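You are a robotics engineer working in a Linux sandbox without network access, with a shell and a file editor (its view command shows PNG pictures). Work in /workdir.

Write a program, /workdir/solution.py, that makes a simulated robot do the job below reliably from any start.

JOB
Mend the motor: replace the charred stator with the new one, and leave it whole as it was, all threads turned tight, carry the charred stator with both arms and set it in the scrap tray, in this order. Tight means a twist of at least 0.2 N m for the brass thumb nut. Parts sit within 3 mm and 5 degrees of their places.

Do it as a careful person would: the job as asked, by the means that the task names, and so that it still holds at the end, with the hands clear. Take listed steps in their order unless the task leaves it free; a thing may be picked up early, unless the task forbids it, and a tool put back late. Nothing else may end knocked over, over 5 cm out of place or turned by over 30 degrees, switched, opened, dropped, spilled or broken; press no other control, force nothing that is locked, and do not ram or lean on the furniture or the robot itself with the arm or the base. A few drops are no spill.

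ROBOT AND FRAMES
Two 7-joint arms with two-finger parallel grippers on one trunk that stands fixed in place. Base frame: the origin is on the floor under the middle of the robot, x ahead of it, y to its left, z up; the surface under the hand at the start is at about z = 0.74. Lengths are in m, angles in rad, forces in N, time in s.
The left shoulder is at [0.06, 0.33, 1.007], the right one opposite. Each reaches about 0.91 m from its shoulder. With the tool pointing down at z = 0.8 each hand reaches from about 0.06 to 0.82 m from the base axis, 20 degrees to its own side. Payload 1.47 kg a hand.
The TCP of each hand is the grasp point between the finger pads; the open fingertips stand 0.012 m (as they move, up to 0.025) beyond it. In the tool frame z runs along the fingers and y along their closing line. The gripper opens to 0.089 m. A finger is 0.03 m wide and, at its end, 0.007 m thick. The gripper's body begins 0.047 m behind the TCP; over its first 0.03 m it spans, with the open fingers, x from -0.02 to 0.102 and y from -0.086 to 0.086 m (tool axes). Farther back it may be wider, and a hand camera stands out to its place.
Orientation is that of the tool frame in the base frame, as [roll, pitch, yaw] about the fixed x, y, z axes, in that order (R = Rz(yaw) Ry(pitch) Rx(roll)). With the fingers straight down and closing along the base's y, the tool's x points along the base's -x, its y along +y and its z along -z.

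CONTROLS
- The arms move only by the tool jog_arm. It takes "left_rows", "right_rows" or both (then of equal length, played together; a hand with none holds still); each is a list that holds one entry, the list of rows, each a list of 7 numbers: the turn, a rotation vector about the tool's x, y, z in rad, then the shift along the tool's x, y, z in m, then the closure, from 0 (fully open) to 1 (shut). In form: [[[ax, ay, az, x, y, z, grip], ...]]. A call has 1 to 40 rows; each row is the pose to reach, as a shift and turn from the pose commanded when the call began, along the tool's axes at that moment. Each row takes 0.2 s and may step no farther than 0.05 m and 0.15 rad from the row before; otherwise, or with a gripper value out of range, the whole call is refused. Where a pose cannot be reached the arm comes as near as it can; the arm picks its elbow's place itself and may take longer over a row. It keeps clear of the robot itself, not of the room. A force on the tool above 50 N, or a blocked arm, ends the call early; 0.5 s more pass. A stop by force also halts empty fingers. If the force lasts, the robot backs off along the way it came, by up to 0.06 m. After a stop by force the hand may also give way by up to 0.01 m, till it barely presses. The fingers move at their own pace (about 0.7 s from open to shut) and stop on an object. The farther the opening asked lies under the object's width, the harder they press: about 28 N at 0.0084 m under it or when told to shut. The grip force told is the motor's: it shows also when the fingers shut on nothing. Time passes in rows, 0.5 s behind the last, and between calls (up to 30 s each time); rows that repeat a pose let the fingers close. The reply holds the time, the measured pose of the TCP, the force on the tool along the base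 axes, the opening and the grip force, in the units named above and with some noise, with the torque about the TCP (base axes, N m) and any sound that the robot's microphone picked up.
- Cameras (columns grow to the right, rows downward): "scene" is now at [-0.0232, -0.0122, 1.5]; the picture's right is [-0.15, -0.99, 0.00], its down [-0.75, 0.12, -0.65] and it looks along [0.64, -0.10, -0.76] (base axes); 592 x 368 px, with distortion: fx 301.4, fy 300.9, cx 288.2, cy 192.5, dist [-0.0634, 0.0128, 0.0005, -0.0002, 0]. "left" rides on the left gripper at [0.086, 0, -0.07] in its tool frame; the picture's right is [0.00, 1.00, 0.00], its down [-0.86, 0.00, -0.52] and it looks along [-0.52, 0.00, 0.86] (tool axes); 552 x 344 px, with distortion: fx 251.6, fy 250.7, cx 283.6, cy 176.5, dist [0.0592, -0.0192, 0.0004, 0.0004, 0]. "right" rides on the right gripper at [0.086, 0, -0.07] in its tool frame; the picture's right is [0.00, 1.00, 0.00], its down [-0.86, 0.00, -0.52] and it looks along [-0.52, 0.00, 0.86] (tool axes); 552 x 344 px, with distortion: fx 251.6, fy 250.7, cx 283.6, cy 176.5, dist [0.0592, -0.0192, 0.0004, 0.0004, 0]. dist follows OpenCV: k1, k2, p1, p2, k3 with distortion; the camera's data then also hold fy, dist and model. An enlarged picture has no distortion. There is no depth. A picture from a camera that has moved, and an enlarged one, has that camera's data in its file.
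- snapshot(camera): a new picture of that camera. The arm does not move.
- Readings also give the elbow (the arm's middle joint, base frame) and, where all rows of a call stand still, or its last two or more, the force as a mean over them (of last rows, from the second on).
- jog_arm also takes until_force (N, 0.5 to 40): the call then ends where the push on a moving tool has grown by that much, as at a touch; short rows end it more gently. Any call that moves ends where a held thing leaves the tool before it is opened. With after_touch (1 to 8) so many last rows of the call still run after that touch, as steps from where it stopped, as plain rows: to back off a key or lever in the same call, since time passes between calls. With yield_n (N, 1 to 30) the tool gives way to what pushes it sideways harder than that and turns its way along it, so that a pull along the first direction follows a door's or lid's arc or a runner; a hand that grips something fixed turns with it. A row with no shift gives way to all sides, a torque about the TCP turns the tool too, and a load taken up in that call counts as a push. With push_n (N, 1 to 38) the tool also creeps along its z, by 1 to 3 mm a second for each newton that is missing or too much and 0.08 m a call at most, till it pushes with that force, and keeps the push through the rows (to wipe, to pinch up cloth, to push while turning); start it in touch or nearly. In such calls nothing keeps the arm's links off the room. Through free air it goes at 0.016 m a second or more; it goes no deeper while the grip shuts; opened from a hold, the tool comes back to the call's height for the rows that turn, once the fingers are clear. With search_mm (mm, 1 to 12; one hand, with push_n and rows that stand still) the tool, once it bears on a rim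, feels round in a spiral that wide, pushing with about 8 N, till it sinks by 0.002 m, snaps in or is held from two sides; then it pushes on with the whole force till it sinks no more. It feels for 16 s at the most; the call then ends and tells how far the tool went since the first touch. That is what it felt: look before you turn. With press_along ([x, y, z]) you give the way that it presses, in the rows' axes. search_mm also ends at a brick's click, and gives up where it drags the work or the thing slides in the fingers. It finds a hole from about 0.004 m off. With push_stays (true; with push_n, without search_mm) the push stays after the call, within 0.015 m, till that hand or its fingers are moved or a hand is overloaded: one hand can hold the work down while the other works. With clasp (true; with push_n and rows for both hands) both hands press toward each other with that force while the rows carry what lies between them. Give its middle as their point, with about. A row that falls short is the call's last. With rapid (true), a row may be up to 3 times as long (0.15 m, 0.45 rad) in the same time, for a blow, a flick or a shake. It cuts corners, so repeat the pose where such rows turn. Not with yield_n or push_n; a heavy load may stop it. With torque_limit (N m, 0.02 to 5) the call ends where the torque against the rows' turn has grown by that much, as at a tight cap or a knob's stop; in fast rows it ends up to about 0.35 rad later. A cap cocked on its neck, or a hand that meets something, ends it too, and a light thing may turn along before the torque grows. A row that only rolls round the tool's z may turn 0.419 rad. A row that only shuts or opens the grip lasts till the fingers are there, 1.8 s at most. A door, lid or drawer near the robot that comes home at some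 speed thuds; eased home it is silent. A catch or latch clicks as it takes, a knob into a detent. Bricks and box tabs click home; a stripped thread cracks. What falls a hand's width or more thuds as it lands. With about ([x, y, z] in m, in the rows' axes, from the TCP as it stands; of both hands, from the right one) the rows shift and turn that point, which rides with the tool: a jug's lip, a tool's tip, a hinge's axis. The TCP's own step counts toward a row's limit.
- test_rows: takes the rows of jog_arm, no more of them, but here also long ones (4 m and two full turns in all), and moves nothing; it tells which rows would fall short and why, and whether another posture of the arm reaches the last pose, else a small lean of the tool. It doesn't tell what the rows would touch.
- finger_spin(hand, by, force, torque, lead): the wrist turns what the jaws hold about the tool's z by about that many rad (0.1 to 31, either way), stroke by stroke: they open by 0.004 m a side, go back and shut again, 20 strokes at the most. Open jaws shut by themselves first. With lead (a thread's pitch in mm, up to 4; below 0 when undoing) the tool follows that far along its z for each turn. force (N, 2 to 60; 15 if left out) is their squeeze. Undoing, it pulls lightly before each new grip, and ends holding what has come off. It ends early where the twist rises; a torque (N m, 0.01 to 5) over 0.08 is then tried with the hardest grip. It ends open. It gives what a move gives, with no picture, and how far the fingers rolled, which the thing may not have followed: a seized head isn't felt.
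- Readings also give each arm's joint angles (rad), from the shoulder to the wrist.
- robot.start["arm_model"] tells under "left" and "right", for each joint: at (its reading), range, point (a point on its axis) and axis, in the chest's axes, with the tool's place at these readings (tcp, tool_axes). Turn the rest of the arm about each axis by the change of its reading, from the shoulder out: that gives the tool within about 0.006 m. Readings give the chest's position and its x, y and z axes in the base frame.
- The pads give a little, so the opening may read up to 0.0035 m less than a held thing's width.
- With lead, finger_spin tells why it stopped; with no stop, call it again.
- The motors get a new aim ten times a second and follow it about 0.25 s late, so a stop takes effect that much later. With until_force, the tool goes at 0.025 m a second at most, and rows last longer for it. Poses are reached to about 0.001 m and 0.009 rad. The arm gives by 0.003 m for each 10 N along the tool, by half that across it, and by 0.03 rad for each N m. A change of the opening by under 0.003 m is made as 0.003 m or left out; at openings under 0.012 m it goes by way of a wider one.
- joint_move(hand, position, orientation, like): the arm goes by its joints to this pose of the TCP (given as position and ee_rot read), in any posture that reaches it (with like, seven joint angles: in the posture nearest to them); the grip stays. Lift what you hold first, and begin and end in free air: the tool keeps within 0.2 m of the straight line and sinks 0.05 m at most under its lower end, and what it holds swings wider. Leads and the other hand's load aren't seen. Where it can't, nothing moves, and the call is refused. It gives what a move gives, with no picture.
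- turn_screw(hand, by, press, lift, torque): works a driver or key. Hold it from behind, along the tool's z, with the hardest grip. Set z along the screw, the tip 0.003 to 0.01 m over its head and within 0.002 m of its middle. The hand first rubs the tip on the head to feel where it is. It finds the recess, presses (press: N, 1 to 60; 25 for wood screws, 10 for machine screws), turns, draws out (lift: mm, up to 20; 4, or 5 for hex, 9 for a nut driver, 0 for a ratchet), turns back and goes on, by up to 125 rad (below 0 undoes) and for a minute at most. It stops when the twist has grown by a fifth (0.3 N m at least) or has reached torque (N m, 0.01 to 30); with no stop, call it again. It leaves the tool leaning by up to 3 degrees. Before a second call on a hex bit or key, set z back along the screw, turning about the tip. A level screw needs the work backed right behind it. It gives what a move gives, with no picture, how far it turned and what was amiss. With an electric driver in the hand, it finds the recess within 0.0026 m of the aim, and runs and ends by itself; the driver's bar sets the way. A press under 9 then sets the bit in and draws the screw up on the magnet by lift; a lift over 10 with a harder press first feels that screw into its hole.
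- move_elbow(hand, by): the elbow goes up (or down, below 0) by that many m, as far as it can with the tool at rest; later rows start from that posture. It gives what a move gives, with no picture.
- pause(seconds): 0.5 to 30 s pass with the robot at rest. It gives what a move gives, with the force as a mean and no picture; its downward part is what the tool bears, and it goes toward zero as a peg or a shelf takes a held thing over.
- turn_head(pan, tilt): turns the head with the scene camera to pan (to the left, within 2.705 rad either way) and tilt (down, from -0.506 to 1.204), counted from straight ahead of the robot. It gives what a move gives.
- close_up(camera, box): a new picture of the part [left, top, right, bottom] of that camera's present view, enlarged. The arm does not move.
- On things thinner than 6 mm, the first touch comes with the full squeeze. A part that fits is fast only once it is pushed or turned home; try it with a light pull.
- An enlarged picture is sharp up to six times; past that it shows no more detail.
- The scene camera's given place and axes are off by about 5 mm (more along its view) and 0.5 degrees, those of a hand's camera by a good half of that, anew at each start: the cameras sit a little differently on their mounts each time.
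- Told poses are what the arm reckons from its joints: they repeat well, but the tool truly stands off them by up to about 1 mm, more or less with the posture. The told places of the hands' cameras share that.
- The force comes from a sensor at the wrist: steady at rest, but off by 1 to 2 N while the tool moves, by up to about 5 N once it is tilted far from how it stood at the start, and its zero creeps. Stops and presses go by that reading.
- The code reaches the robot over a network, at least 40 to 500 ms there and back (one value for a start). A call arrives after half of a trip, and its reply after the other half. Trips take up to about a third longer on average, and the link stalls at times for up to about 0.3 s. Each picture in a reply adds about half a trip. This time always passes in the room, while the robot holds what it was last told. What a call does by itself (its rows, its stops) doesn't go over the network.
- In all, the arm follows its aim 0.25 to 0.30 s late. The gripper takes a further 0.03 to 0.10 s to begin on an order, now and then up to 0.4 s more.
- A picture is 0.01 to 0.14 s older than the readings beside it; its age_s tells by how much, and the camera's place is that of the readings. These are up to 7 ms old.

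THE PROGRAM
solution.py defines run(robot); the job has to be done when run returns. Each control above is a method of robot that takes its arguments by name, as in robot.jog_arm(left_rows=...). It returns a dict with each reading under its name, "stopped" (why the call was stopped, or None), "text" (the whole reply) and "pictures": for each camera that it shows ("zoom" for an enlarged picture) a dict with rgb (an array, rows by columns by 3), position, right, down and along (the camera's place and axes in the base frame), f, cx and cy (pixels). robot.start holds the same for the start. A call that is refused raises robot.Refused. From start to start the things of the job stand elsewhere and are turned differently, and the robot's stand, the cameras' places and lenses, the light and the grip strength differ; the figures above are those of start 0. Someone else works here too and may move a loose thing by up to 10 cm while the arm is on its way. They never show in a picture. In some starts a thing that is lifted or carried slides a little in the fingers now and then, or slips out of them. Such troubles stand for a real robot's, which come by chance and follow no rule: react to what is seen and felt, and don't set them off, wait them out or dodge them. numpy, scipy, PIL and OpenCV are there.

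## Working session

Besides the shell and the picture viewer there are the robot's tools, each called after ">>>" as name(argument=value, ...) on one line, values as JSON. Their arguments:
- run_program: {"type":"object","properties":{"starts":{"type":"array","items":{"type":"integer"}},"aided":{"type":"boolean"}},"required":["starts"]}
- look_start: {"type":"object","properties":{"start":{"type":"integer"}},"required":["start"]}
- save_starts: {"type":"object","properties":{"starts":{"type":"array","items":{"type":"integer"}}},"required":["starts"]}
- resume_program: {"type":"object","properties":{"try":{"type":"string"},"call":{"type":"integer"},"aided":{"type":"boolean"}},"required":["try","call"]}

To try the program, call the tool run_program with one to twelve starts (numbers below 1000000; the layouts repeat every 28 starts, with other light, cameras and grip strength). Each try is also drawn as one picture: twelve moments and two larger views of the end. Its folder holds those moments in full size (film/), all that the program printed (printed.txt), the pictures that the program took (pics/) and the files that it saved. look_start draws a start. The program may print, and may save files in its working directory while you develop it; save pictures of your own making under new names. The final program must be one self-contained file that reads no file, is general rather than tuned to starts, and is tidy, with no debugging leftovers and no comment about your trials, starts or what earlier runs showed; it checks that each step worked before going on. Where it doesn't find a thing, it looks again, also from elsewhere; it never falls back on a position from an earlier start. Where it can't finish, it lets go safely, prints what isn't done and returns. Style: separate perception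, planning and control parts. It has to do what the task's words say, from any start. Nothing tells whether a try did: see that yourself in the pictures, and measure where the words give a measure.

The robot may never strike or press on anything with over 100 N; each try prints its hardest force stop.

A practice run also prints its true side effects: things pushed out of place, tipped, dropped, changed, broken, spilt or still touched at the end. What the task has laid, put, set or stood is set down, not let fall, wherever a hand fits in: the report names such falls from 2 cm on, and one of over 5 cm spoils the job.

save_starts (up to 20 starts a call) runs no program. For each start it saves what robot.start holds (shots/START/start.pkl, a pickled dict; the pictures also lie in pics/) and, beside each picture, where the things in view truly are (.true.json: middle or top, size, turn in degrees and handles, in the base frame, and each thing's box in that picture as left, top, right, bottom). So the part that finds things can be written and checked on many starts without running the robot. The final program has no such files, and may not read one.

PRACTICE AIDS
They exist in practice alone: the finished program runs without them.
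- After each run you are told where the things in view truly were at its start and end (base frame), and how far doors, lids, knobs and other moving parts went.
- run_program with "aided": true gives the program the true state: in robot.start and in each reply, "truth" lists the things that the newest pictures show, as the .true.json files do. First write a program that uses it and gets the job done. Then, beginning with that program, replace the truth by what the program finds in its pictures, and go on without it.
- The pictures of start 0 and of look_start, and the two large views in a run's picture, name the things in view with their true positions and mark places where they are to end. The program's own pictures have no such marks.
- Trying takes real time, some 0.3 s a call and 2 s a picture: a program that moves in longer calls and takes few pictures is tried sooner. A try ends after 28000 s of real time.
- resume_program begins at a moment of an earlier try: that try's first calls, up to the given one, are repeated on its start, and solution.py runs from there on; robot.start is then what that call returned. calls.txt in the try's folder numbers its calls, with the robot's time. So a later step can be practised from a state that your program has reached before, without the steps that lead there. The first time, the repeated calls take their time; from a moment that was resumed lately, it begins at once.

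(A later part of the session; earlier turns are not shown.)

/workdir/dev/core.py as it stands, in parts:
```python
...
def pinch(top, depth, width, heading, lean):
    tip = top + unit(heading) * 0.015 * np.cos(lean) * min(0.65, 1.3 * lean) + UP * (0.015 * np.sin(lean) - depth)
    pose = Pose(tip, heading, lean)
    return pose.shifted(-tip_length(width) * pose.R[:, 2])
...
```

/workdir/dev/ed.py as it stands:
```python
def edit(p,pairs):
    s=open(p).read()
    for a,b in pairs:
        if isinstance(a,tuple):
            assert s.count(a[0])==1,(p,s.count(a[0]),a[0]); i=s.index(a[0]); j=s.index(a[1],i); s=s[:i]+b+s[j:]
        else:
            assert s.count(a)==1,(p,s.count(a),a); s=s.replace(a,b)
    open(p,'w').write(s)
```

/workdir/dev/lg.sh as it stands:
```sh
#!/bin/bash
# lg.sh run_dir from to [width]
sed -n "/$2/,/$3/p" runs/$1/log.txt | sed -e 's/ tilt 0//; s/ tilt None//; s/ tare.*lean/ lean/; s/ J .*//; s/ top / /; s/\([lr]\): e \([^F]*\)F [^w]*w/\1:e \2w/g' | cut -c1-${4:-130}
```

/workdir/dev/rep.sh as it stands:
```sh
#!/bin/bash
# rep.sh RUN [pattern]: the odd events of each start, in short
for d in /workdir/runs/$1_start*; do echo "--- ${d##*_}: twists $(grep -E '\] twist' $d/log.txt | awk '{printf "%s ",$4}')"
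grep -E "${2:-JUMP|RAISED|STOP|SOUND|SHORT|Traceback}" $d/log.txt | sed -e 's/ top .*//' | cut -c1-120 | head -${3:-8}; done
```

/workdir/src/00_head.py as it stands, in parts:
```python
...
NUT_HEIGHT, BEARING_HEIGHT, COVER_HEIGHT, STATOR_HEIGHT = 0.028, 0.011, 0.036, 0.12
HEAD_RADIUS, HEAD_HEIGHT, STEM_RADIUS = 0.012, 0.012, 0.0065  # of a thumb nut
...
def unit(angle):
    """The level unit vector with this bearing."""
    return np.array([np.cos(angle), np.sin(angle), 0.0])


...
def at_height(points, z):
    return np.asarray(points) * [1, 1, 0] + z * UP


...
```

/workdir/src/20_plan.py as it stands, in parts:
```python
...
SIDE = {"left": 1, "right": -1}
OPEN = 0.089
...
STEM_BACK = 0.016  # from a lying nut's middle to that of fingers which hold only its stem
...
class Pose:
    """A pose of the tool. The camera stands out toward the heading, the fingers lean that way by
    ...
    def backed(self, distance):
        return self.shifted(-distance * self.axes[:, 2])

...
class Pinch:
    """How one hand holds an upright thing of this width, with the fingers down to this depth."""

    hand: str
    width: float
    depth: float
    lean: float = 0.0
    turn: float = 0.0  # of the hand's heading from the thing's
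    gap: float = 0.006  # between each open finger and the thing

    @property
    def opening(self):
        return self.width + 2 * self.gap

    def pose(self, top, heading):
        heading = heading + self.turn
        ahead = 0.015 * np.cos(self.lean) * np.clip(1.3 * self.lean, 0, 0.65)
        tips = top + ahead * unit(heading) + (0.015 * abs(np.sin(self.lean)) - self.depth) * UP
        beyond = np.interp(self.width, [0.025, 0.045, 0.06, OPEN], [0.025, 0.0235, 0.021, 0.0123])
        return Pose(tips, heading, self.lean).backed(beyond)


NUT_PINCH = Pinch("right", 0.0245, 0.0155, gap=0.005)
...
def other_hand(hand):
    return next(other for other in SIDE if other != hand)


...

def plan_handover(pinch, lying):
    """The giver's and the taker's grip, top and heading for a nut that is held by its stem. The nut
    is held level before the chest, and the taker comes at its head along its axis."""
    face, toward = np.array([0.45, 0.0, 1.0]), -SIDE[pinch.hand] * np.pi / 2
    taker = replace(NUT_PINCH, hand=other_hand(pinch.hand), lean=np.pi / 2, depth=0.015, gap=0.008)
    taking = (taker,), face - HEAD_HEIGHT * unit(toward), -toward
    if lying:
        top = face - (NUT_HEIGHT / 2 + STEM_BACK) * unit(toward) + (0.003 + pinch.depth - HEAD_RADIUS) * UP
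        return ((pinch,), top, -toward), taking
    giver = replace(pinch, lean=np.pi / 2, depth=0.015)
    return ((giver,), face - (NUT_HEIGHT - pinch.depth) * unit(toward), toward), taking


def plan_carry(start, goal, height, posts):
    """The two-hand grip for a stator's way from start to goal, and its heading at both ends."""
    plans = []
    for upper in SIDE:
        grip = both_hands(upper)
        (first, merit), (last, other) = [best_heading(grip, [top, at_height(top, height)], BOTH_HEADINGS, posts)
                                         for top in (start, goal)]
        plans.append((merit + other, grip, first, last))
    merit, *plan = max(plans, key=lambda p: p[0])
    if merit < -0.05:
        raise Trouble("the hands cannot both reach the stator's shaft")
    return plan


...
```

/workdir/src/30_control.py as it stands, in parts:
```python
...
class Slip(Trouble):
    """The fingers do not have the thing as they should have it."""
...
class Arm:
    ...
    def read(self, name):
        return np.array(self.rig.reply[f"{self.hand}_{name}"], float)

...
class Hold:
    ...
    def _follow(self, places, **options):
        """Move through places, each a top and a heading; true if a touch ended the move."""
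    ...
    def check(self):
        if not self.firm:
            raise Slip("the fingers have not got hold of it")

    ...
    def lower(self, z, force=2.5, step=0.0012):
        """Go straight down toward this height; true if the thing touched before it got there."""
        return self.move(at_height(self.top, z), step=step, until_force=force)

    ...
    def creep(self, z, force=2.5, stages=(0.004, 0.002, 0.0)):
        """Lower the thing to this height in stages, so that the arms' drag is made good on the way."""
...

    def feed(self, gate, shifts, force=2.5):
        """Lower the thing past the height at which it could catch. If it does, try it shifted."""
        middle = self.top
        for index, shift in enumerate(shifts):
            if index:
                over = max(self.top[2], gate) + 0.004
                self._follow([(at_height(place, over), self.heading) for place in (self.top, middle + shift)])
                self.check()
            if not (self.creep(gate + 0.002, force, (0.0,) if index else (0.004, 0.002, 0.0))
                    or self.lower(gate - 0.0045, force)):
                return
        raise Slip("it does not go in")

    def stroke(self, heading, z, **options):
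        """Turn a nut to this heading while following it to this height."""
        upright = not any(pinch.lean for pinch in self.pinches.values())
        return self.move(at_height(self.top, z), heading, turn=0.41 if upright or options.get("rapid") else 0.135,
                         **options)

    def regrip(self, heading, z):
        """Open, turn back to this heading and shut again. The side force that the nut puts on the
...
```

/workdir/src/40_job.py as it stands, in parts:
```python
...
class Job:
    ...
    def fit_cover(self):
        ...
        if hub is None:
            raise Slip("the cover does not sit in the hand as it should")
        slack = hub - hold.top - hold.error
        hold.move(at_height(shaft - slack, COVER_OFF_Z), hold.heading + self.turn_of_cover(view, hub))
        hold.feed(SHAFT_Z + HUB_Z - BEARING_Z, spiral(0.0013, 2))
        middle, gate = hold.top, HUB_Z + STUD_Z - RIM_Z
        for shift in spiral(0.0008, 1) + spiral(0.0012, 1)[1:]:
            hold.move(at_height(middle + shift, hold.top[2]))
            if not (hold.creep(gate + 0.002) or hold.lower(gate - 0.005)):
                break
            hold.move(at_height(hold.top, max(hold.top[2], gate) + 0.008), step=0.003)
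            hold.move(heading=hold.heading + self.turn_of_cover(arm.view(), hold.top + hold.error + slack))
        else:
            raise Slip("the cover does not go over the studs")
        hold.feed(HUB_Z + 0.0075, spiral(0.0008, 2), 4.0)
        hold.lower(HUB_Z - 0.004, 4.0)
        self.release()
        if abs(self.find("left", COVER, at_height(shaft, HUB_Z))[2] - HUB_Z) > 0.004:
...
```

>>> run_program(starts=[10], aided=true)

```text
start 10: the program ran to its end; ended at 965 s after 439 calls; force stops 0; side effects: none; picture: runs/029_start10/film.png
truly, at the start (base frame, m): new stator middle [0.707, -0.435, 0.814], turned -106.0 degrees; maroon top cover middle [0.705, -0.18, 0.811], turned -90.0 degrees; brass thumb nut middle [0.793, -0.18, 0.811], turned -90.0 degrees; brass thumb nut middle [0.661, -0.104, 0.811], turned -90.0 degrees; brass thumb nut middle [0.661, -0.256, 0.811], turned -90.0 degrees; charred stator middle [0.705, -0.18, 0.805], turned -90.0 degrees; scrap top [0.792, 0.249, 0.744], turned -63.0 degrees; maroon motor housing middle [0.705, -0.18, 0.775], turned -90.0 degrees
truly, at the end (base frame, m): maroon top cover middle [0.705, -0.18, 0.811], turned -90.0 degrees; brass thumb nut middle [0.792, -0.179, 0.811], turned -90.0 degrees; brass thumb nut middle [0.591, -0.064, 0.754], turned 82.0 degrees; charred stator middle [0.705, -0.18, 0.805], turned -90.0 degrees; scrap top [0.703, 0.204, 0.744], turned -63.0 degrees; maroon motor housing middle [0.705, -0.18, 0.775], turned -90.0 degrees; scrap tray middle [0.703, 0.204, 0.757], turned -63.0 degrees; drying oven timer dial middle [0.572, 0.609, 1.066], turned to 0.0 degrees (shut 0.0, open 270.0)
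truly, parts that move: drying oven timer dial turns from 0 (shut) to 270 (open) degrees: 0 at the start, 0 to 0 on the way, 0 at the end
Trying again, as stopped in row 12 (left hand): the held thing left the tool.
Trying again, as stopped in row 22 (left hand): the held thing left the tool.
The motor is mended and the charred stator is in the scrap tray.
```

```bash
cd /workdir && dev/lg.sh 029_start10 "===== topple" "END" 150 | cut -c1-150 | head -60
```

```text
[113 t214] ===== topple
[115 t218] JUMP jog_arm brass thumb nut 591 -64 754 -> 606 -70 751 tilt 70
[115 t220] TOPPLED 0
[117 t225] stereo r NUT None  | nut0.25
[121 t229] stereo r NUT None  | upt0.37 nut0.49 nut0.26
[121 t229] lying 605.6 -70.4 752.0 -23 ~brass thu d -0.4 -0.4 z0.751 yaw -156.0 tilt 70
[123 t231] lying 606.0 -71.2 752.0 -20 ~brass thu d 0.0 -1.2 z0.751 yaw -156.0 tilt 70
[135 t256] take 591.0 -65.8 752.0 h -3.48 F 0.0 0.1 -0.0 l:e -0.7 0.2 -0.7 w 12.0 g 26 lean 0.00
[136 t256] JUMP jog_arm brass thumb nut 590 -65 799 -> 464 2 984 tilt 71
[137 t264] JUMP jog_arm brass thumb nut 464 2 984 -> 449 13 999 tilt 76
[137 t267] carry  450.0 30.0 1000.0 h 1.57 F 0.4 0.2 -0.4 l:e -0.4 0.1 -0.2 w 12.0 g 26
[146 t295] take 450.0 12.0 1000.0 h 1.57 F -0.3 0.1 0.5 r:e -0.3 0.3 0.3 w 24.8 g 26 lean 1.57
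[150 t307] JUMP jog_arm brass thumb nut 661 -256 811 -> 528 -330 975 tilt 14
[151 t311] move_elbow r 1.8 0.1 -1.9 2.0 0.1 1.2 -0.1 at 530 -330 1000 dt 0.9
[152 t311] joint_move r 0.2 -0.0 -0.2 2.0 0.0 1.2 0.0 at 530 -330 1000 dt 3.9
[153 t319] carry  589.9 -64.3 813.0 h 0.46 F -1.8 1.0 0.0 r:e -0.1 0.1 -0.4 w 23.9 g 26
[154 t321] lower 778.0 False 589.9 -64.3 778.0 h 0.46 F -1.6 1.1 -0.0 r:e 0.3 0.2 -0.3 w 23.9 g 25
[155 t323] lower 758.0 True 589.9 -64.3 771.0 h 0.46 F -1.5 1.1 0.0 r:e 0.6 0.2 -0.0 w 23.9 g 26
[160 t331] stereo r NUT 584.9 -67.9 769.3 off -5.0 -3.6 1.3 ~brass thu d -1.1 -0.9 z0.754 yaw 59.0 | nut0.86 nut0.88
[160 t331] RIGHTED 584.9 -67.9 768.0 ~brass thu d -1.1 -0.9 z0.754 yaw 59.0
[170 t344] take 584.9 -67.9 768.0 h 0.46 F 0.0 -0.0 0.0 r:e 0.3 0.4 -0.0 w 23.9 g 26 lean 0.00
[171 t344] JUMP jog_arm brass thumb nut 449 13 999 -> 451 -2 1001 tilt 90
[171 t351] carry  450.0 0.0 1000.0 h 1.57 F 1.7 -0.5 -0.3 r:e 0.5 -0.5 0.7 w 23.9 g 26
[173 t354] move_elbow l 1.1 -0.0 -1.1 2.0 -0.0 1.2 0.0 at 530 329 1001 dt 1.0
[174 t354] joint_move l 0.2 -0.0 -0.2 2.0 -0.0 1.2 0.0 at 530 330 1000 dt 3.1
[184 t374] take 450.0 4.0 1000.0 h -1.57 F -0.1 -0.1 0.2 l:e 0.0 0.3 -0.3 w 12.7 g 26 lean 1.57
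[187 t380] JUMP jog_arm brass thumb nut 590 -65 799 -> 575 -71 797 tilt 180
[187 t386] carry  574.9 -69.3 813.0 h -0.81 F 0.1 -1.8 -0.6 l:e 0.2 -0.6 -0.4 w 12.7 g 26
[188 t386] JUMP jog_arm brass thumb nut 586 -68 754 -> 576 -71 762 tilt 180
[188 t389] lower 778.0 False 574.9 -69.3 778.0 h -0.81 F -0.0 -1.8 -0.6 l:e 0.4 -0.6 -0.2 w 12.7 g 26
[189 t389] JUMP jog_arm brass thumb nut 576 -71 762 -> 576 -71 754 tilt 180
[189 t391] lower 758.0 True 574.9 -69.3 769.1 h -0.81 F 0.5 -1.8 -0.0 l:e 0.7 -0.9 0.1 w 12.7 g 26
[190 t394] TOPPLED 1
[194 t406] stereo r NUT None  | nut0.06
[200 t412] stereo r UPTURNED_NUT 575.1 -71.8 768.6 off -0.3 -0.5 0.6 ~brass thu d -0.9 -0.8 z0.754 yaw -80.0 tilt 180 | upt0.82 upt0.80 upt0.82
[207 t423] take 575.1 -71.8 768.0 h 0.46 F 0.0 0.1 0.0 r:e 0.1 -0.1 0.5 w 12.0 g 26 lean 0.00
[208 t423] JUMP jog_arm brass thumb nut 451 -2 1001 -> 451 -14 1001 tilt 90
[208 t429] carry  450.0 -19.0 1000.0 h 1.57 F 1.6 -0.7 -0.3 r:e 0.6 -0.7 0.6 w 12.0 g 26
[210 t432] move_elbow l 1.6 0.2 -1.7 2.0 0.2 1.2 -0.2 at 531 330 999 dt 1.0
[211 t432] joint_move l 0.5 -0.0 -0.4 2.0 -0.0 1.2 0.0 at 529 329 1000 dt 3.7
[219 t451] take 450.0 -12.0 1000.0 h -1.57 F 0.8 0.1 -0.0 l:e 0.2 -0.2 -0.1 w 23.9 g 26 lean 1.57
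[222 t457] JUMP jog_arm brass thumb nut 590 -65 799 -> 571 -69 910 tilt 4
[222 t457] SHORT ['left h: row 17 (row 17: joint 1 at its end (1 is at the shoulder); short by 0.007 m and 0.07 rad)'] 3.1 -1.1 -1.7 1.3 -1.1 1.5 0.2 
[223 t461] JUMP jog_arm brass thumb nut 449 13 999 -> 531 330 972 tilt 1
[224 t465] move_elbow l 1.5 -0.1 -1.4 2.0 -0.2 1.2 0.1 at 529 331 998 dt 1.6
[225 t465] joint_move l 0.1 -0.0 -0.1 2.0 0.0 1.2 0.0 at 530 330 1000 dt 4.1
[226 t469] JUMP jog_arm brass thumb nut 575 -71 797 -> 576 -71 789
[226 t474] carry  574.9 -69.3 813.0 h -0.96 F -0.3 -1.0 -1.1 l:e 0.3 -0.5 -0.2 w 23.7 g 26
[227 t476] lower 778.0 False 574.9 -69.3 778.0 h -0.96 F -0.1 -1.2 -0.3 l:e 0.3 -0.4 0.3 w 23.7 g 26
[228 t477] lower 758.0 True 574.9 -69.3 778.0 h -0.96 F -0.2 -1.0 -0.1 l:e 0.2 -0.3 0.3 w 23.7 g 25
[232 t488] move_elbow r -1.3 -0.1 1.3 2.0 0.1 1.2 -0.1 at 530 -331 999 dt 1.1
[233 t488] joint_move r -0.6 -0.0 0.6 2.0 0.0 1.2 -0.0 at 530 -330 1000 dt 3.4
[237 t496] stereo r NUT 574.6 -71.2 769.5 off -0.3 -2.0 1.5 ~brass thu d -0.4 -0.2 z0.754 yaw 53.0 | nut0.86 nut0.87
[237 t496] RIGHTED 574.6 -71.2 768.0 ~brass thu d -0.4 -0.2 z0.754 yaw 53.0
[239 t502] TOPPLED 2
[241 t506] stereo r NUT None  | nut0.24
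[245 t510] stereo r NUT None  | upt0.36 nut0.51 nut0.03
[245 t510] lying 589.1 -61.2 752.0 34 ~brass thu d 0.1 0.8 z0.751 yaw 78.0 tilt 70
[247 t514] lying 589.1 -62.0 752.0 34 ~brass thu d 0.1 0.0 z0.751 yaw 78.0 tilt 70
[253 t533] take 575.9 -71.0 752.0 h -2.54 F 0.0 -0.1 0.0 l:e 0.1 0.0 0.2 w 12.5 g 26 lean 0.00
```

```bash
cd /workdir && dev/lg.sh 029_start10 "253 t533" "END" 135 | grep -v "move_elbow\|joint_move\|lower.*False\|None  |" | head -36
```

```text
[253 t533] take 575.9 -71.0 752.0 h -2.54 F 0.0 -0.1 0.0 l:e 0.1 0.0 0.2 w 12.5 g 26 lean 0.00
[255 t543] carry  450.0 30.0 1000.0 h 1.57 F -0.2 0.6 -0.5 l:e 0.3 -0.3 0.4 w 12.5 g 26
[260 t557] take 450.0 12.0 1000.0 h 1.57 F 0.2 -0.0 0.0 r:e 0.0 -0.0 -0.3 w 24.8 g 25 lean 1.57
[263 t569] carry  589.9 -64.3 813.0 h 0.46 F -1.7 0.9 -0.2 r:e -0.2 -0.1 -0.5 w 24.8 g 26
[265 t573] lower 758.0 True 589.9 -64.3 771.9 h 0.46 F -1.5 0.9 -0.1 r:e 0.3 0.1 -0.1 w 24.8 g 26
[266 t573] JUMP jog_arm brass thumb nut 591 -64 754 -> 600 -60 751 tilt 70
[272 t583] lying 598.9 -59.8 752.0 24 ~brass thu d -1.1 0.2 z0.751 yaw -111.0 tilt 70
[274 t587] lying 599.3 -60.6 752.0 24 ~brass thu d -0.7 -0.6 z0.751 yaw -111.0 tilt 70
[283 t612] take 584.6 -67.1 752.0 h -2.72 F 0.0 -0.0 0.1 l:e -0.2 -0.2 0.2 w 12.5 g 26 lean 0.00
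[284 t612] JUMP jog_arm brass thumb nut 464 2 984 -> 456 6 991 tilt 70
[285 t621] carry  450.0 30.0 1000.0 h 1.57 F -0.1 -0.2 -1.1 l:e 0.3 -0.1 0.4 w 12.0 g 26
[295 t640] take 450.0 12.0 1000.0 h 1.57 F 0.7 -0.2 0.1 r:e -0.2 0.8 0.3 w 24.8 g 26 lean 1.57
[298 t652] carry  589.9 -64.3 813.0 h 0.46 F -1.5 0.7 -0.0 r:e -0.6 0.5 -0.7 w 24.8 g 25
[300 t656] lower 758.0 True 589.9 -64.3 770.4 h 0.46 F -1.6 0.5 -0.0 r:e -0.7 0.6 -0.0 w 24.8 g 26
[307 t666] lying 596.6 -59.8 752.0 28 ~brass thu d -1.4 0.2 z0.751 yaw 70.0 tilt 70
[309 t670] lying 597.8 -59.8 752.0 28 ~brass thu d -0.2 0.2 z0.751 yaw 70.0 tilt 70
[323 t699] take 583.6 -67.2 752.0 h -2.66 F 0.0 -0.0 -0.0 l:e -0.0 0.4 -0.6 w 12.0 g 26 lean 0.00
[325 t708] carry  450.0 30.0 1000.0 h 1.57 F -0.7 -0.1 -0.1 l:e -0.8 1.2 -0.4 w 12.0 g 26
[337 t741] take 450.0 12.0 1000.0 h 1.57 F -0.7 -0.1 0.2 r:e -0.4 -0.3 0.1 w 24.8 g 26 lean 1.57
[340 t753] carry  589.9 -64.3 813.0 h 0.46 F -1.7 1.0 -0.1 r:e -0.0 -0.7 -0.7 w 24.8 g 26
[342 t758] lower 758.0 True 589.9 -64.3 772.7 h 0.46 F -1.5 0.9 -0.1 r:e 0.3 0.4 -0.0 w 24.8 g 26
[349 t768] lying 598.9 -58.7 752.0 28 ~brass thu d -1.1 0.3 z0.751 yaw -108.0 tilt 70
[351 t772] lying 599.7 -59.5 752.0 28 ~brass thu d -0.3 -0.5 z0.751 yaw -108.0 tilt 70
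[363 t799] take 585.5 -66.9 752.0 h -2.66 F 0.0 -0.1 0.0 l:e 0.1 -0.3 0.1 w 12.0 g 26 lean 0.00
[364 t799] JUMP jog_arm brass thumb nut 575 -71 754 -> 535 -118 756 tilt 171
[364 t799] STOP stopped in row 12 (left hand): the held thing left the tool; the commanded pose is now the measured one
[364 t802] carry RAISED Slip('stopped in row 12 (left hand): the held thing left the tool') 560.7 -49.8 933.4 h -1.90 F -0.0 -0.3 -0.2 
[377 t825] stereo r UPTURNED_NUT 535.3 -120.4 768.5 off 0.2 -0.3 0.5 ~brass thu d -0.7 -0.4 z0.754 yaw -47.0 tilt 180 | upt0.84 upt0.79
[386 t838] take 535.3 -120.4 768.0 h 0.42 F -0.0 0.1 0.0 r:e -0.0 -0.4 -0.4 w 12.5 g 26 lean 0.00
[387 t844] carry  450.0 -19.0 1000.0 h 1.57 F 1.7 -0.7 -0.3 r:e 0.3 -0.3 0.0 w 12.0 g 26
[393 t861] take 450.0 -12.0 1000.0 h -1.57 F -0.5 0.2 0.1 l:e -0.2 0.2 0.3 w 23.9 g 25 lean 1.57
[396 t867] JUMP jog_arm brass thumb nut 575 -71 754 -> 561 -59 751 tilt 69
[396 t867] STOP stopped in row 22 (left hand): the held thing left the tool; the commanded pose is now the measured one
[396 t872] carry RAISED Slip('stopped in row 22 (left hand): the held thing left the tool') 575.9 -68.7 813.8 h -0.96 F -0.0 -1.6 -0.4 
[405 t890] lying 554.7 -55.3 752.0 124 ~brass thu d -2.3 0.7 z0.752 yaw 35.0 tilt 90
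[407 t893] lying 555.5 -56.5 752.0 124 ~brass thu d -1.5 -0.5 z0.752 yaw 35.0 tilt 90
```

```bash
cd /workdir && for d in runs/02[27]_start*; do echo "${d:5}: $(sed -n '/take off nut 1/,/fit the new/p' $d/log.txt | grep 'lower.*True' | awk '{printf "%s ",$9}') | $(sed -n '/fit the new/,$p' $d/log.txt | grep 'lower.*True' | awk '{printf "%.0f ",$9}')"; done
```

```text
022_start0: 768.4 768.3 768.0 780.1 751.4 860.4  | 866 870 810 829 837 838 831 831 
022_start10: 769.4 768.0 768.3 779.9 751.9 860.4  | 882 877 879 869 867 810 848 848 848 848 848 848 848 848 847 848 847 850 848 849 848 848 851 850 
022_start14: 767.6 767.9 767.9 780.0 751.7 860.4  | 865 810 829 
022_start3: 769.3 768.6 768.1 780.1 751.1 860.6  | 865 810 830 831 831 831 865 
022_start5: 767.6 768.4 769.1 779.6 751.1 860.0  | 865 810 830 832 831 830 866 
022_start7: 768.7 768.1 768.4 780.0 750.7 860.1  | 866 875 876 876 875 810 829 831 838 839 839 840 838 831 
027_start0: 768.6 768.3 769.1 780.1 751.0 859.9  | 879 879 879 865 875 877 876 875 811 849 849 850 855 835 835 835 835 835 829 831 838 839 838 831 831 864 
027_start1: 768.7 768.1 768.1 780.4 751.3 859.9  | 880 883 879 866 875 876 876 875 872 872 876 876 876 876 876 876 874 811 846 851 856 829 838 839 831 831 838 839 839 831 864 
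027_start10: 769.7 768.1 768.4 780.0 751.0 860.4  | 879 866 813 829 768 
027_start14: 767.7 767.7 769.1 780.7 751.0 860.5  | 866 810 829 832 840 831 768 
027_start17: 767.3 768.7 768.1 780.6 751.0 860.4  | 880 880 866 810 829 831 831 830 865 
027_start24: 768.7 768.4 768.3 779.6 752.0 860.1  | 880 879 865 874 874 874 874 810 828 838 839 831 838 839 838 831 838 838 838 831 864 
027_start7: 768.9 768.4 768.6 780.3 750.9 860.1  | 867 872 875 811 829 832 836 830 831 865 
027_start9: 768.0 767.9 768.3 779.9 750.7 860.1  | 914 886 889 889 880 877 884 888 890 889 890 889 883 866 810 830 832 831 830 864 
```

```bash
cd /workdir && dev/lg.sh 027_start9 "fit the new" "fit the bearing" 150 | grep -v "JUMP\|move_el\|joint_m" | sed -n '1,24p' | cut -c1-150; dev/lg.sh 027_start1 "fit the bearing" "fit the cover" 120 | grep -v "JUMP\|move_el\|joint_m\|False" | cut -c1-120 | head -20
```

```text
[329 t754] ===== fit the new stator
[334 t768] stereo r HOUSING 702.4 -131.6 795.3 off -1.8 0.1 2.3 ~maroon mo d -0.6 -0.6 z0.775 yaw -91.0 | hou0.79 hou0.81
[338 t775] stereo r SHAFT_END 679.9 -380.6 875.5 off 0.2 0.1 1.5 ~new stato d -0.1 -0.6 z0.814 yaw -75.0 | sha0.88 sha0.84
[342 t780] stereo r SHAFT_END 679.8 -380.6 875.7 off -0.0 -0.0 1.7 ~new stato d -0.2 -0.6 z0.814 yaw -75.0 | sha0.89 sha0.83
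[350 t796] take 679.8 -380.6 874.0 h 0.66 F -0.4 0.2 -0.1 r:e -0.1 -0.1 0.1 w 14.8 g 28 lean 0.00
[358 t813] stereo r SHAFT_END 630.5 -314.7 876.3 off 0.7 0.9 2.3 ~new stato d -0.5 -0.7 z0.814 yaw -75.0 | sha0.88 sha0.83
[370 t843] take 630.5 -314.7 874.0 h 2.01 F 0.0 0.1 -0.1 l:e -1.5 -0.2 -0.5 w 14.8 g 28 r:e 0.2 -0.1 0.0 w 14.8 g 28 lean -0.79 -0.52
[372 t847] weigh 16.89 630.5 -314.7 886.0 h 2.01 F -0.0 0.3 -16.9 l:e -2.4 -0.2 -7.1 w 14.8 g 28 r:e -1.1 -0.3 -7.0 w 14.8 g 28
[373 t850] lift  630.5 -314.7 939.0 h 2.01 F 0.5 0.0 -17.2 l:e -2.2 -0.3 -4.8 w 14.8 g 27 r:e -0.7 -1.3 -4.6 w 14.8 g 28
[374 t854] carry  702.4 -131.6 939.0 h 1.75 F -0.2 0.0 -16.6 l:e -0.8 0.6 -1.7 w 14.8 g 28 r:e 0.3 -0.3 -1.0 w 14.8 g 28
[375 t857] lower 897.0 True 702.4 -131.6 913.5 h 1.75 F -0.3 0.4 -16.7 l:e -1.0 0.4 -0.1 w 14.8 g 27 r:e 0.0 -0.4 0.1 w 14.8 g 28
[377 t862] lower 893.0 False 704.4 -131.6 893.0 h 1.75 F -0.2 0.0 -16.7 l:e -1.1 0.9 -0.5 w 14.8 g 28 r:e 0.1 0.2 0.2 w 14.8 g 28
[378 t864] lower 886.5 False 704.4 -131.6 886.5 h 1.75 F -0.2 0.4 -16.6 l:e -1.0 0.2 0.5 w 14.8 g 28 r:e 0.1 -0.4 1.0 w 14.8 g 28
[379 t866] lower 885.0 True 704.4 -131.6 886.4 h 1.75 F -2.0 1.0 -15.9 l:e -1.1 0.0 -0.0 w 14.8 g 28 r:e -0.2 -1.0 0.6 w 14.8 g 28
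[381 t869] lower 883.0 True 705.6 -131.6 888.7 h 1.75 F -2.5 0.6 -16.0 l:e -1.0 0.0 -0.0 w 14.8 g 27 r:e 0.3 -0.7 0.1 w 14.8 g 28
[383 t872] lower 883.0 True 705.0 -130.5 888.7 h 1.75 F -0.4 -0.2 -16.5 l:e -0.7 0.7 -0.1 w 14.8 g 28 r:e 0.5 -0.2 0.1 w 14.8 g 27
[385 t875] lower 883.0 False 703.8 -130.5 883.0 h 1.75 F -0.3 -0.3 -17.1 l:e -1.2 0.4 -0.5 w 14.8 g 29 r:e -0.3 -0.4 0.0 w 14.8 g 27
[386 t877] lower 876.5 True 703.8 -130.5 880.0 h 1.75 F -0.8 0.5 -16.5 l:e -0.5 0.1 -0.0 w 14.8 g 28 r:e 0.6 -0.9 -0.0 w 14.8 g 28
[388 t879] lower 883.0 False 703.2 -131.6 883.0 h 1.75 F -0.3 -0.3 -16.7 l:e -0.2 0.1 -0.3 w 14.8 g 28 r:e 0.9 -0.4 0.4 w 14.8 g 28
[389 t882] lower 876.5 True 703.2 -131.6 876.9 h 1.75 F -0.3 1.2 -17.2 l:e -0.5 0.3 -0.0 w 14.8 g 28 r:e 0.7 -0.0 0.0 w 14.8 g 28
[391 t885] lower 883.0 True 703.8 -132.6 884.2 h 1.75 F -0.4 1.0 -17.1 l:e -0.5 0.4 0.0 w 14.8 g 28 r:e 0.5 -0.5 0.0 w 14.8 g 28
[393 t887] lower 883.0 True 705.0 -132.6 887.9 h 1.75 F -1.1 -0.4 -16.3 l:e -0.5 0.1 -0.1 w 14.8 g 28 r:e 0.5 -0.7 0.3 w 14.8 g 28
[395 t890] lower 883.0 True 706.8 -131.6 889.7 h 1.75 F -0.3 -0.2 -16.6 l:e -0.8 0.3 -0.0 w 14.8 g 28 r:e 0.4 -0.1 -0.0 w 14.8 g 28
[397 t893] lower 883.0 True 706.5 -130.4 889.2 h 1.75 F -2.6 -1.0 -15.6 l:e -1.0 0.1 0.1 w 14.8 g 28 r:e 0.1 -0.6 -0.0 w 14.8 g 28
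[381 t799] ===== fit the bearing
[385 t803] stereo r SHAFT_END 656.6 -30.3 866.0 off 0.0 0.2 1.0 ~new stato d 0.6 -0.3 z0.805 yaw -114.0 | sha0.85 sha0.7
[389 t808] stereo r BEARING 491.1 -91.2 751.9 off 0.0 -0.1 0.9 ~top ball  d 1.1 -0.2 z0.745 yaw -71.0 | bea0.94 bea0.92
[399 t823] take 491.1 -91.2 751.0 h 0.81 F 0.0 0.1 0.1 r:e -0.4 -0.7 0.5 w 34.8 g 28 lean 0.00
[400 t827] carry  656.6 -30.3 884.0 h 0.47 F 0.2 -0.1 -0.6 r:e 0.6 -0.9 -0.0 w 34.8 g 28
[404 t831] lower 871.5 True 656.6 -30.3 875.1 h 0.47 F -0.5 -0.4 0.1 r:e -0.4 -0.1 -0.0 w 34.8 g 28
[407 t835] lower 871.5 True 657.5 -30.3 875.6 h 0.47 F -0.7 -0.0 0.0 r:e -0.9 -0.0 0.0 w 34.8 g 28
[410 t838] lower 871.5 True 657.0 -29.5 876.2 h 0.47 F -0.1 0.1 0.2 r:e 0.3 0.2 -0.0 w 34.8 g 28
[413 t842] lower 871.5 True 656.1 -29.5 875.4 h 0.47 F -0.1 -0.5 0.1 r:e 0.1 -0.2 -0.1 w 34.8 g 28
[416 t846] lower 871.5 True 655.7 -30.3 871.5 h 0.47 F -0.1 -0.1 -0.5 r:e -0.1 -0.0 -0.1 w 34.8 g 27
[419 t850] lower 871.5 True 656.1 -31.1 871.7 h 0.47 F -0.2 1.0 -0.2 r:e -0.5 0.3 0.0 w 34.8 g 28
[422 t854] lower 871.5 True 657.0 -31.1 876.4 h 0.47 F -0.2 0.1 0.3 r:e 0.3 -0.2 -0.0 w 34.8 g 27
[425 t858] lower 871.5 True 658.4 -30.3 876.3 h 0.47 F -0.1 -0.0 0.6 r:e 0.3 -0.2 -0.0 w 34.8 g 29
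[428 t862] lower 871.5 True 658.1 -29.4 876.4 h 0.47 F 0.1 -0.1 0.2 r:e 0.4 -0.1 -0.0 w 34.8 g 28
[431 t865] lower 871.5 True 657.5 -28.7 876.3 h 0.47 F 0.1 -0.1 0.4 r:e 0.0 0.1 -0.0 w 34.8 g 28
[434 t869] lower 871.5 True 656.6 -28.5 876.3 h 0.47 F -0.0 -0.1 0.4 r:e -0.1 0.5 -0.0 w 34.8 g 28
[437 t872] lower 871.5 True 655.7 -28.7 876.0 h 0.47 F -0.2 -0.6 0.0 r:e 0.2 -0.4 0.0 w 34.8 g 28
[440 t876] lower 871.5 True 655.0 -29.4 874.3 h 0.47 F -0.2 -0.7 -0.6 r:e 0.5 -1.0 0.0 w 34.8 g 28
[448 t890] lower 806.0 True 654.8 -30.3 810.6 h 0.47 F 0.7 -0.3 1.1 r:e 0.4 -0.0 -0.0 w 34.8 g 28
[449 t893] ===== fit the cover
```

```bash
cd /workdir && python3 - <<'EOF'
exec(open('dev/ed.py').read())
edit('src/20_plan.py',[
(('def plan_handover','def plan_carry'),'''def plan_handover(pinch, lying):
    """The giver's and the taker's grip, top and heading for a nut that is held by its stem. The nut
    is held level before the chest, and the taker comes at its head along its axis."""
    face, toward = np.array([0.45, 0.0, 1.0]), -SIDE[pinch.hand] * np.pi / 2
    taker = replace(NUT_PINCH, hand=other_hand(pinch.hand), lean=np.pi / 2, depth=0.015, gap=0.008)
    if lying:  # it rested on its stem's end, with its head a little raised
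        giver, heading = replace(pinch, lean=0.27), -toward
        held = [-STEM_BACK - NUT_HEIGHT / 2 + 0.001, 0.0, pinch.beyond - 0.012]
    else:
        giver, heading = replace(pinch, lean=np.pi / 2), toward
        held = [0.0, 0.0, pinch.beyond + NUT_HEIGHT - pinch.depth]
    pose = giver.pose(np.zeros(3), heading)
    return (((giver,), face - pose.position - pose.axes @ held, heading),
            ((taker,), face - HEAD_HEIGHT * unit(toward), -toward))


'''),
('''    def pose(self, top, heading):
        heading = heading + self.turn''','''    @property
    def beyond(self):
        """How far the tips of the shut fingers stand beyond the TCP."""
        return np.interp(self.width, [0.025, 0.045, 0.06, OPEN], [0.025, 0.0235, 0.021, 0.0123])

    def pose(self, top, heading):
        heading = heading + self.turn'''),
('''        beyond = np.interp(self.width, [0.025, 0.045, 0.06, OPEN], [0.025, 0.0235, 0.021, 0.0123])
        return Pose(tips, heading, self.lean).backed(beyond)''','''        return Pose(tips, heading, self.lean).backed(self.beyond)'''),
])
edit('src/30_control.py',[
(('    def feed(','    def stroke'),'''    def feed(self, gate, shifts, force=2.5):
        """Lower the thing past the height at which it could catch. If it does, try it shifted: the
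        way in which a chamfer pushed it if one did, else by the next of the shifts."""
        places, free = [self.top + shift for shift in shifts[1:]], self.force
        for count in range(len(shifts) + 8):
            if not (self.creep(gate + 0.002, force, (0.0,) if count else (0.004, 0.002, 0.0))
                    or self.lower(gate - 0.0045, force)) or self.top[2] < gate - 0.0035:
                return
            side = at_height(self.force - free, 0.0)
            if np.linalg.norm(side) > 1.4:
                places.insert(0, self.top + 0.001 * side / np.linalg.norm(side))
            if not places:
                break
            over = max(self.top[2], gate) + 0.004
            self._follow([(at_height(place, over), self.heading) for place in (self.top, places.pop(0))])
            self.check()
            free = self.force
        raise Slip("it does not go in")

''')])
edit('src/40_job.py',[('''            if not (hold.creep(gate + 0.002) or hold.lower(gate - 0.005)):
''','''            if not (hold.creep(gate + 0.002) or hold.lower(gate - 0.005)) or hold.top[2] < gate - 0.004:
''')])
EOF
./mk.sh
```

```text
1841 solution.py
```

>>> run_program(starts=[10,14,9,2,4,6,8,11,12,13], aided=true)

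```text
start 10: the program ran to its end; ended at 530 s after 265 calls; force stops 0; side effects: none; picture: runs/030_start10/film.png
truly, at the start (base frame, m): new stator middle [0.707, -0.435, 0.814], turned -106.0 degrees; maroon top cover middle [0.705, -0.18, 0.811], turned -90.0 degrees; brass thumb nut middle [0.793, -0.18, 0.811], turned -90.0 degrees; brass thumb nut middle [0.661, -0.104, 0.811], turned -90.0 degrees; brass thumb nut middle [0.661, -0.256, 0.811], turned -90.0 degrees; charred stator middle [0.705, -0.18, 0.805], turned -90.0 degrees; scrap top [0.792, 0.249, 0.744], turned -63.0 degrees; maroon motor housing middle [0.705, -0.18, 0.775], turned -90.0 degrees
truly, at the end (base frame, m): new stator middle [0.707, -0.435, 0.814], turned -106.0 degrees; maroon top cover middle [0.705, -0.18, 0.811], turned -90.0 degrees; brass thumb nut middle [0.59, -0.064, 0.754], turned -24.0 degrees; brass thumb nut middle [0.545, -0.068, 0.751], turned -47.0 degrees; brass thumb nut middle [0.661, -0.256, 0.811], turned -90.0 degrees; charred stator middle [0.705, -0.18, 0.805], turned -90.0 degrees; scrap top [0.703, 0.203, 0.744], turned -63.0 degrees; drying oven timer dial middle [0.572, 0.609, 1.066], turned to 0.0 degrees (shut 0.0, open 270.0)
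truly, parts that move: drying oven timer dial turns from 0 (shut) to 270 (open) degrees: 0 at the start, 0 to 0 on the way, 0 at the end
Trying again, as stopped in row 5 (right hand): the held thing left the tool.
Trying again, as something is in the fingers' way.
Trying again, as something is in the fingers' way.
Could not take off nut 2: it does not stand where it should.
Not done: take off nut 2, take off nut 3, take off the cover, take off the bearing, take out the charred stator, fit the new stator, fit the bearing, fit the cover, fit and tighten nut 1, fit and tighten nut 2, fit and tighten nut 3, set the charred stator in the tray, put things back.

start 14: the program ran to its end; ended at 1903 s after 893 calls; force stops 0; side effects: none; picture: runs/030_start14/film.png
truly, at the start (base frame, m): new stator middle [0.653, -0.239, 0.814], turned -89.0 degrees; maroon top cover middle [0.655, -0.03, 0.811], turned -90.0 degrees; brass thumb nut middle [0.743, -0.03, 0.811], turned -90.0 degrees; brass thumb nut middle [0.611, 0.046, 0.811], turned -90.0 degrees; brass thumb nut middle [0.611, -0.106, 0.811], turned -90.0 degrees; charred stator middle [0.655, -0.03, 0.805], turned -90.0 degrees; scrap top [0.732, 0.294, 0.744], turned -94.0 degrees; round stator block middle [0.653, -0.239, 0.755], turned -89.0 degrees; maroon motor housing middle [0.655, -0.03, 0.775], turned -90.0 degrees
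truly, at the end (base frame, m): new stator middle [0.652, -0.031, 0.805], turned -116.0 degrees; maroon top cover middle [0.653, -0.031, 0.811], turned -92.0 degrees; brass thumb nut middle [0.739, -0.035, 0.811], turned -66.0 degrees; brass thumb nut middle [0.611, 0.047, 0.811], turned 172.0 degrees; brass thumb nut middle [0.605, -0.105, 0.811], turned 178.0 degrees; charred stator middle [0.726, 0.275, 0.804], turned -116.0 degrees; scrap top [0.728, 0.293, 0.744], turned -95.0 degrees
The motor is mended and the charred stator is in the scrap tray.

start 9: the program ran to its end; ended at 1974 s after 918 calls; force stops 0; side effects: none; picture: runs/030_start9/film.png
truly, at the start (base frame, m): new stator middle [0.68, -0.38, 0.814], turned -75.0 degrees; maroon top cover middle [0.705, -0.13, 0.811], turned -90.0 degrees; brass thumb nut middle [0.793, -0.13, 0.811], turned -90.0 degrees; brass thumb nut middle [0.661, -0.054, 0.811], turned -90.0 degrees; brass thumb nut middle [0.661, -0.206, 0.811], turned -90.0 degrees; charred stator middle [0.705, -0.13, 0.805], turned -90.0 degrees; scrap top [0.685, 0.182, 0.744], turned -74.0 degrees
truly, at the end (base frame, m): new stator middle [0.703, -0.132, 0.805], turned -93.0 degrees; maroon top cover middle [0.703, -0.132, 0.811], turned -93.0 degrees; brass thumb nut middle [0.79, -0.136, 0.811], turned -56.0 degrees; brass thumb nut middle [0.663, -0.054, 0.811], turned 175.0 degrees; brass thumb nut middle [0.655, -0.205, 0.811], turned -90.0 degrees; charred stator middle [0.692, 0.162, 0.804], turned -116.0 degrees; scrap top [0.685, 0.182, 0.744], turned -74.0 degrees; drying oven timer dial middle [0.572, 0.659, 1.066], turned to 0.0 degrees (shut 0.0, open 270.0)
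truly, parts that move: drying oven timer dial turns from 0 (shut) to 270 (open) degrees: 0 at the start, 0 to 0 on the way, 0 at the end
Could not put things back: the block does not slide back.
Not done: put things back.

start 2: the program ran to its end; ended at 1423 s after 777 calls; force stops 0; side effects: mr nut on the floor; picture: runs/030_start2/film.png
truly, at the start (base frame, m): new stator middle [0.577, -0.348, 0.814], turned -60.0 degrees; maroon top cover middle [0.655, -0.13, 0.811], turned -90.0 degrees; brass thumb nut middle [0.743, -0.13, 0.811], turned -90.0 degrees; brass thumb nut middle [0.611, -0.054, 0.811], turned -90.0 degrees; brass thumb nut middle [0.611, -0.206, 0.811], turned -90.0 degrees; charred stator middle [0.655, -0.13, 0.805], turned -90.0 degrees; scrap top [0.738, 0.144, 0.744], turned -95.0 degrees; round stator block middle [0.577, -0.348, 0.755], turned -60.0 degrees; maroon motor housing middle [0.655, -0.13, 0.775], turned -90.0 degrees
truly, at the end (base frame, m): new stator middle [0.652, -0.13, 0.805], turned -79.0 degrees; maroon top cover middle [0.652, -0.131, 0.811], turned -91.0 degrees; brass thumb nut middle [0.739, -0.132, 0.811], turned -16.0 degrees; brass thumb nut middle [0.609, -0.054, 0.811], turned -177.0 degrees; brass thumb nut middle [0.326, 0.244, 0.011], turned -163.0 degrees; charred stator middle [0.5, 0.121, 0.8], turned -91.0 degrees; scrap top [0.738, 0.144, 0.744], turned -95.0 degrees; round stator block middle [0.577, -0.348, 0.755], turned -60.0 degrees
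Trying again, as stopped in row 1 (right hand): the held thing left the tool.
Could not fit and tighten nut 3: a nut is nowhere to be seen.
Not done: fit and tighten nut 3, set the charred stator in the tray, put things back.

start 4: the program ran to its end; ended at 1697 s after 945 calls; force stops 0; side effects: none; picture: runs/030_start4/film.png
truly, at the start (base frame, m): new stator middle [0.643, -0.343, 0.814], turned -117.0 degrees; maroon top cover middle [0.655, -0.08, 0.811], turned -90.0 degrees; brass thumb nut middle [0.743, -0.08, 0.811], turned -90.0 degrees; brass thumb nut middle [0.611, -0.004, 0.811], turned -90.0 degrees; brass thumb nut middle [0.611, -0.156, 0.811], turned -90.0 degrees; charred stator middle [0.655, -0.08, 0.805], turned -90.0 degrees; scrap top [0.706, 0.334, 0.744], turned -80.0 degrees; round stator block middle [0.643, -0.343, 0.755], turned -117.0 degrees; maroon motor housing middle [0.655, -0.08, 0.775], turned -90.0 degrees; scrap tray middle [0.706, 0.334, 0.757], turned -80.0 degrees
truly, at the end (base frame, m): new stator middle [0.652, -0.08, 0.805], turned -146.0 degrees; maroon top cover middle [0.653, -0.08, 0.811], turned -90.0 degrees; brass thumb nut middle [0.74, -0.081, 0.811], turned -19.0 degrees; brass thumb nut middle [0.61, -0.003, 0.811], turned 145.0 degrees; brass thumb nut middle [0.608, -0.155, 0.811], turned 171.0 degrees; charred stator middle [0.706, 0.313, 0.804], turned -115.0 degrees; scrap top [0.703, 0.334, 0.744], turned -80.0 degrees
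Could not put things back: the block does not slide back.
Not done: put things back.

start 6: the program ran to its end; ended at 547 s after 279 calls; force stops 0; side effects: mr burnt was dropped, not set down; charred stator was let fall 6 cm into its place; picture: runs/030_start6/film.png
truly, at the start (base frame, m): new stator middle [0.514, -0.34, 0.814], turned -72.0 degrees; maroon top cover middle [0.605, -0.13, 0.811], turned -90.0 degrees; brass thumb nut middle [0.693, -0.13, 0.811], turned -90.0 degrees; brass thumb nut middle [0.561, -0.054, 0.811], turned -90.0 degrees; brass thumb nut middle [0.561, -0.206, 0.811], turned -90.0 degrees; charred stator middle [0.605, -0.13, 0.805], turned -90.0 degrees; scrap top [0.64, 0.237, 0.744], turned -71.0 degrees; scrap tray middle [0.64, 0.237, 0.757], turned -71.0 degrees; maroon motor housing middle [0.605, -0.13, 0.775], turned -90.0 degrees
truly, at the end (base frame, m): new stator middle [0.514, -0.34, 0.814], turned -72.0 degrees; top ball bearing middle [0.467, -0.089, 0.745], turned 50.0 degrees; maroon top cover middle [0.64, 0.239, 0.762], turned -58.0 degrees; brass thumb nut middle [0.476, 0.007, 0.754], turned -168.0 degrees; brass thumb nut middle [0.441, -0.033, 0.754], turned 179.0 degrees; brass thumb nut middle [0.491, -0.044, 0.754], turned -170.0 degrees; charred stator middle [0.446, 0.121, 0.8], turned -90.0 degrees; scrap top [0.64, 0.237, 0.744], turned -71.0 degrees
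Could not take out the charred stator: it does not stand where it should.
Not done: take out the charred stator, fit the new stator, fit the bearing, fit the cover, fit and tighten nut 1, fit and tighten nut 2, fit and tighten nut 3, set the charred stator in the tray, put things back.

start 8: the program ran to its end; ended at 697 s after 316 calls; force stops 0; side effects: none; picture: runs/030_start8/film.png
truly, at the start (base frame, m): new stator middle [0.604, -0.247, 0.814], turned -104.0 degrees; maroon top cover middle [0.655, -0.03, 0.811], turned -90.0 degrees; brass thumb nut middle [0.743, -0.03, 0.811], turned -90.0 degrees; brass thumb nut middle [0.611, 0.046, 0.811], turned -90.0 degrees; brass thumb nut middle [0.611, -0.106, 0.811], turned -90.0 degrees; charred stator middle [0.655, -0.03, 0.805], turned -90.0 degrees; scrap top [0.68, 0.403, 0.744], turned -91.0 degrees; round stator block middle [0.604, -0.247, 0.755], turned -104.0 degrees; maroon motor housing middle [0.655, -0.03, 0.775], turned -90.0 degrees; scrap tray middle [0.68, 0.403, 0.757], turned -91.0 degrees
truly, at the end (base frame, m): new stator middle [0.604, -0.247, 0.814], turned -104.0 degrees; maroon top cover middle [0.654, -0.031, 0.811], turned -91.0 degrees; brass thumb nut middle [0.5, -0.023, 0.754], turned -37.0 degrees; brass thumb nut middle [0.52, 0.216, 0.754], turned 178.0 degrees; brass thumb nut middle [0.549, -0.068, 0.754], turned 36.0 degrees; charred stator middle [0.654, -0.031, 0.805], turned -91.0 degrees; scrap top [0.678, 0.283, 0.744], turned -91.0 degrees
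Trying again, as stopped in row 1 (right hand): the held thing left the tool.
Trying again, as something is in the fingers' way.
Trying again, as something is in the fingers' way.
Could not take off nut 3: something is in the fingers' way.
Not done: take off nut 3, take off the cover, take off the bearing, take out the charred stator, fit the new stator, fit the bearing, fit the cover, fit and tighten nut 1, fit and tighten nut 2, fit and tighten nut 3, set the charred stator in the tray, put things back.

start 11: the program ran to its end; ended at 1924 s after 929 calls; force stops 0; side effects: none; picture: runs/030_start11/film.png
truly, at the start (base frame, m): new stator middle [0.61, -0.411, 0.814], turned -61.0 degrees; maroon top cover middle [0.655, -0.13, 0.811], turned -90.0 degrees; brass thumb nut middle [0.743, -0.13, 0.811], turned -90.0 degrees; brass thumb nut middle [0.611, -0.054, 0.811], turned -90.0 degrees; brass thumb nut middle [0.611, -0.206, 0.811], turned -90.0 degrees; charred stator middle [0.655, -0.13, 0.805], turned -90.0 degrees; scrap top [0.628, 0.22, 0.744], turned -101.0 degrees; scrap tray middle [0.628, 0.22, 0.757], turned -101.0 degrees; maroon motor housing middle [0.655, -0.13, 0.775], turned -90.0 degrees; round stator block middle [0.61, -0.411, 0.755], turned -61.0 degrees
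truly, at the end (base frame, m): new stator middle [0.652, -0.131, 0.805], turned -79.0 degrees; maroon top cover middle [0.652, -0.132, 0.811], turned -92.0 degrees; brass thumb nut middle [0.739, -0.134, 0.811], turned -103.0 degrees; brass thumb nut middle [0.611, -0.054, 0.811], turned -178.0 degrees; brass thumb nut middle [0.606, -0.205, 0.811], turned 172.0 degrees; charred stator middle [0.623, 0.2, 0.804], turned -96.0 degrees; scrap top [0.628, 0.22, 0.744], turned -101.0 degrees; round stator block middle [0.584, -0.352, 0.755], turned -59.0 degrees
Could not put things back: the block does not slide back.
Not done: put things back.

start 12: the program ran to its end; ended at 571 s after 265 calls; force stops 0; side effects: none; picture: runs/030_start12/film.png
truly, at the start (base frame, m): new stator middle [0.548, -0.226, 0.814], turned -65.0 degrees; maroon top cover middle [0.605, 0.02, 0.811], turned -90.0 degrees; brass thumb nut middle [0.692, 0.02, 0.811], turned -90.0 degrees; brass thumb nut middle [0.561, 0.096, 0.811], turned -90.0 degrees; brass thumb nut middle [0.561, -0.056, 0.811], turned -90.0 degrees; charred stator middle [0.605, 0.02, 0.805], turned -90.0 degrees; scrap top [0.611, 0.408, 0.744], turned -117.0 degrees; round stator block middle [0.548, -0.226, 0.755], turned -65.0 degrees; maroon motor housing middle [0.605, 0.02, 0.775], turned -90.0 degrees; scrap tray middle [0.611, 0.408, 0.757], turned -117.0 degrees
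truly, at the end (base frame, m): new stator middle [0.548, -0.226, 0.814], turned -65.0 degrees; maroon top cover middle [0.604, 0.02, 0.811], turned -91.0 degrees; brass thumb nut middle [0.49, 0.102, 0.754], turned -72.0 degrees; brass thumb nut middle [0.451, 0.065, 0.754], turned 161.0 degrees; brass thumb nut middle [0.445, 0.015, 0.754], turned -174.0 degrees; charred stator middle [0.604, 0.02, 0.805], turned -91.0 degrees; scrap top [0.594, 0.372, 0.744], turned -117.0 degrees; scrap tray middle [0.594, 0.372, 0.757], turned -117.0 degrees
Could not take off nut 3: it does not stand where it should.
Not done: take off nut 3, take off the cover, take off the bearing, take out the charred stator, fit the new stator, fit the bearing, fit the cover, fit and tighten nut 1, fit and tighten nut 2, fit and tighten nut 3, set the charred stator in the tray, put things back.

start 13: the program ran to its end; ended at 2077 s after 1018 calls; force stops 0; side effects: none; picture: runs/030_start13/film.png
truly, at the start (base frame, m): new stator middle [0.618, -0.384, 0.814], turned -85.0 degrees; maroon top cover middle [0.655, -0.13, 0.811], turned -90.0 degrees; brass thumb nut middle [0.743, -0.13, 0.811], turned -90.0 degrees; brass thumb nut middle [0.611, -0.054, 0.811], turned -90.0 degrees; brass thumb nut middle [0.611, -0.206, 0.811], turned -90.0 degrees; charred stator middle [0.655, -0.13, 0.805], turned -90.0 degrees; scrap top [0.713, 0.22, 0.744], turned -80.0 degrees; round stator block middle [0.618, -0.384, 0.755], turned -85.0 degrees; maroon motor housing middle [0.655, -0.13, 0.775], turned -90.0 degrees; round stator block middle [0.615, -0.56, 0.755], turned -76.0 degrees
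truly, at the end (base frame, m): new stator middle [0.654, -0.128, 0.805], turned -102.0 degrees; maroon top cover middle [0.654, -0.128, 0.811], turned -90.0 degrees; brass thumb nut middle [0.741, -0.129, 0.811], turned -18.0 degrees; brass thumb nut middle [0.611, -0.052, 0.811], turned -176.0 degrees; brass thumb nut middle [0.61, -0.204, 0.811], turned 167.0 degrees; charred stator middle [0.716, 0.199, 0.804], turned -105.0 degrees; scrap top [0.713, 0.22, 0.744], turned -80.0 degrees; round stator block middle [0.6, -0.34, 0.755], turned -86.0 degrees
Trying again, as it does not go in.
Could not put things back: the block does not slide back.
Not done: put things back.
```

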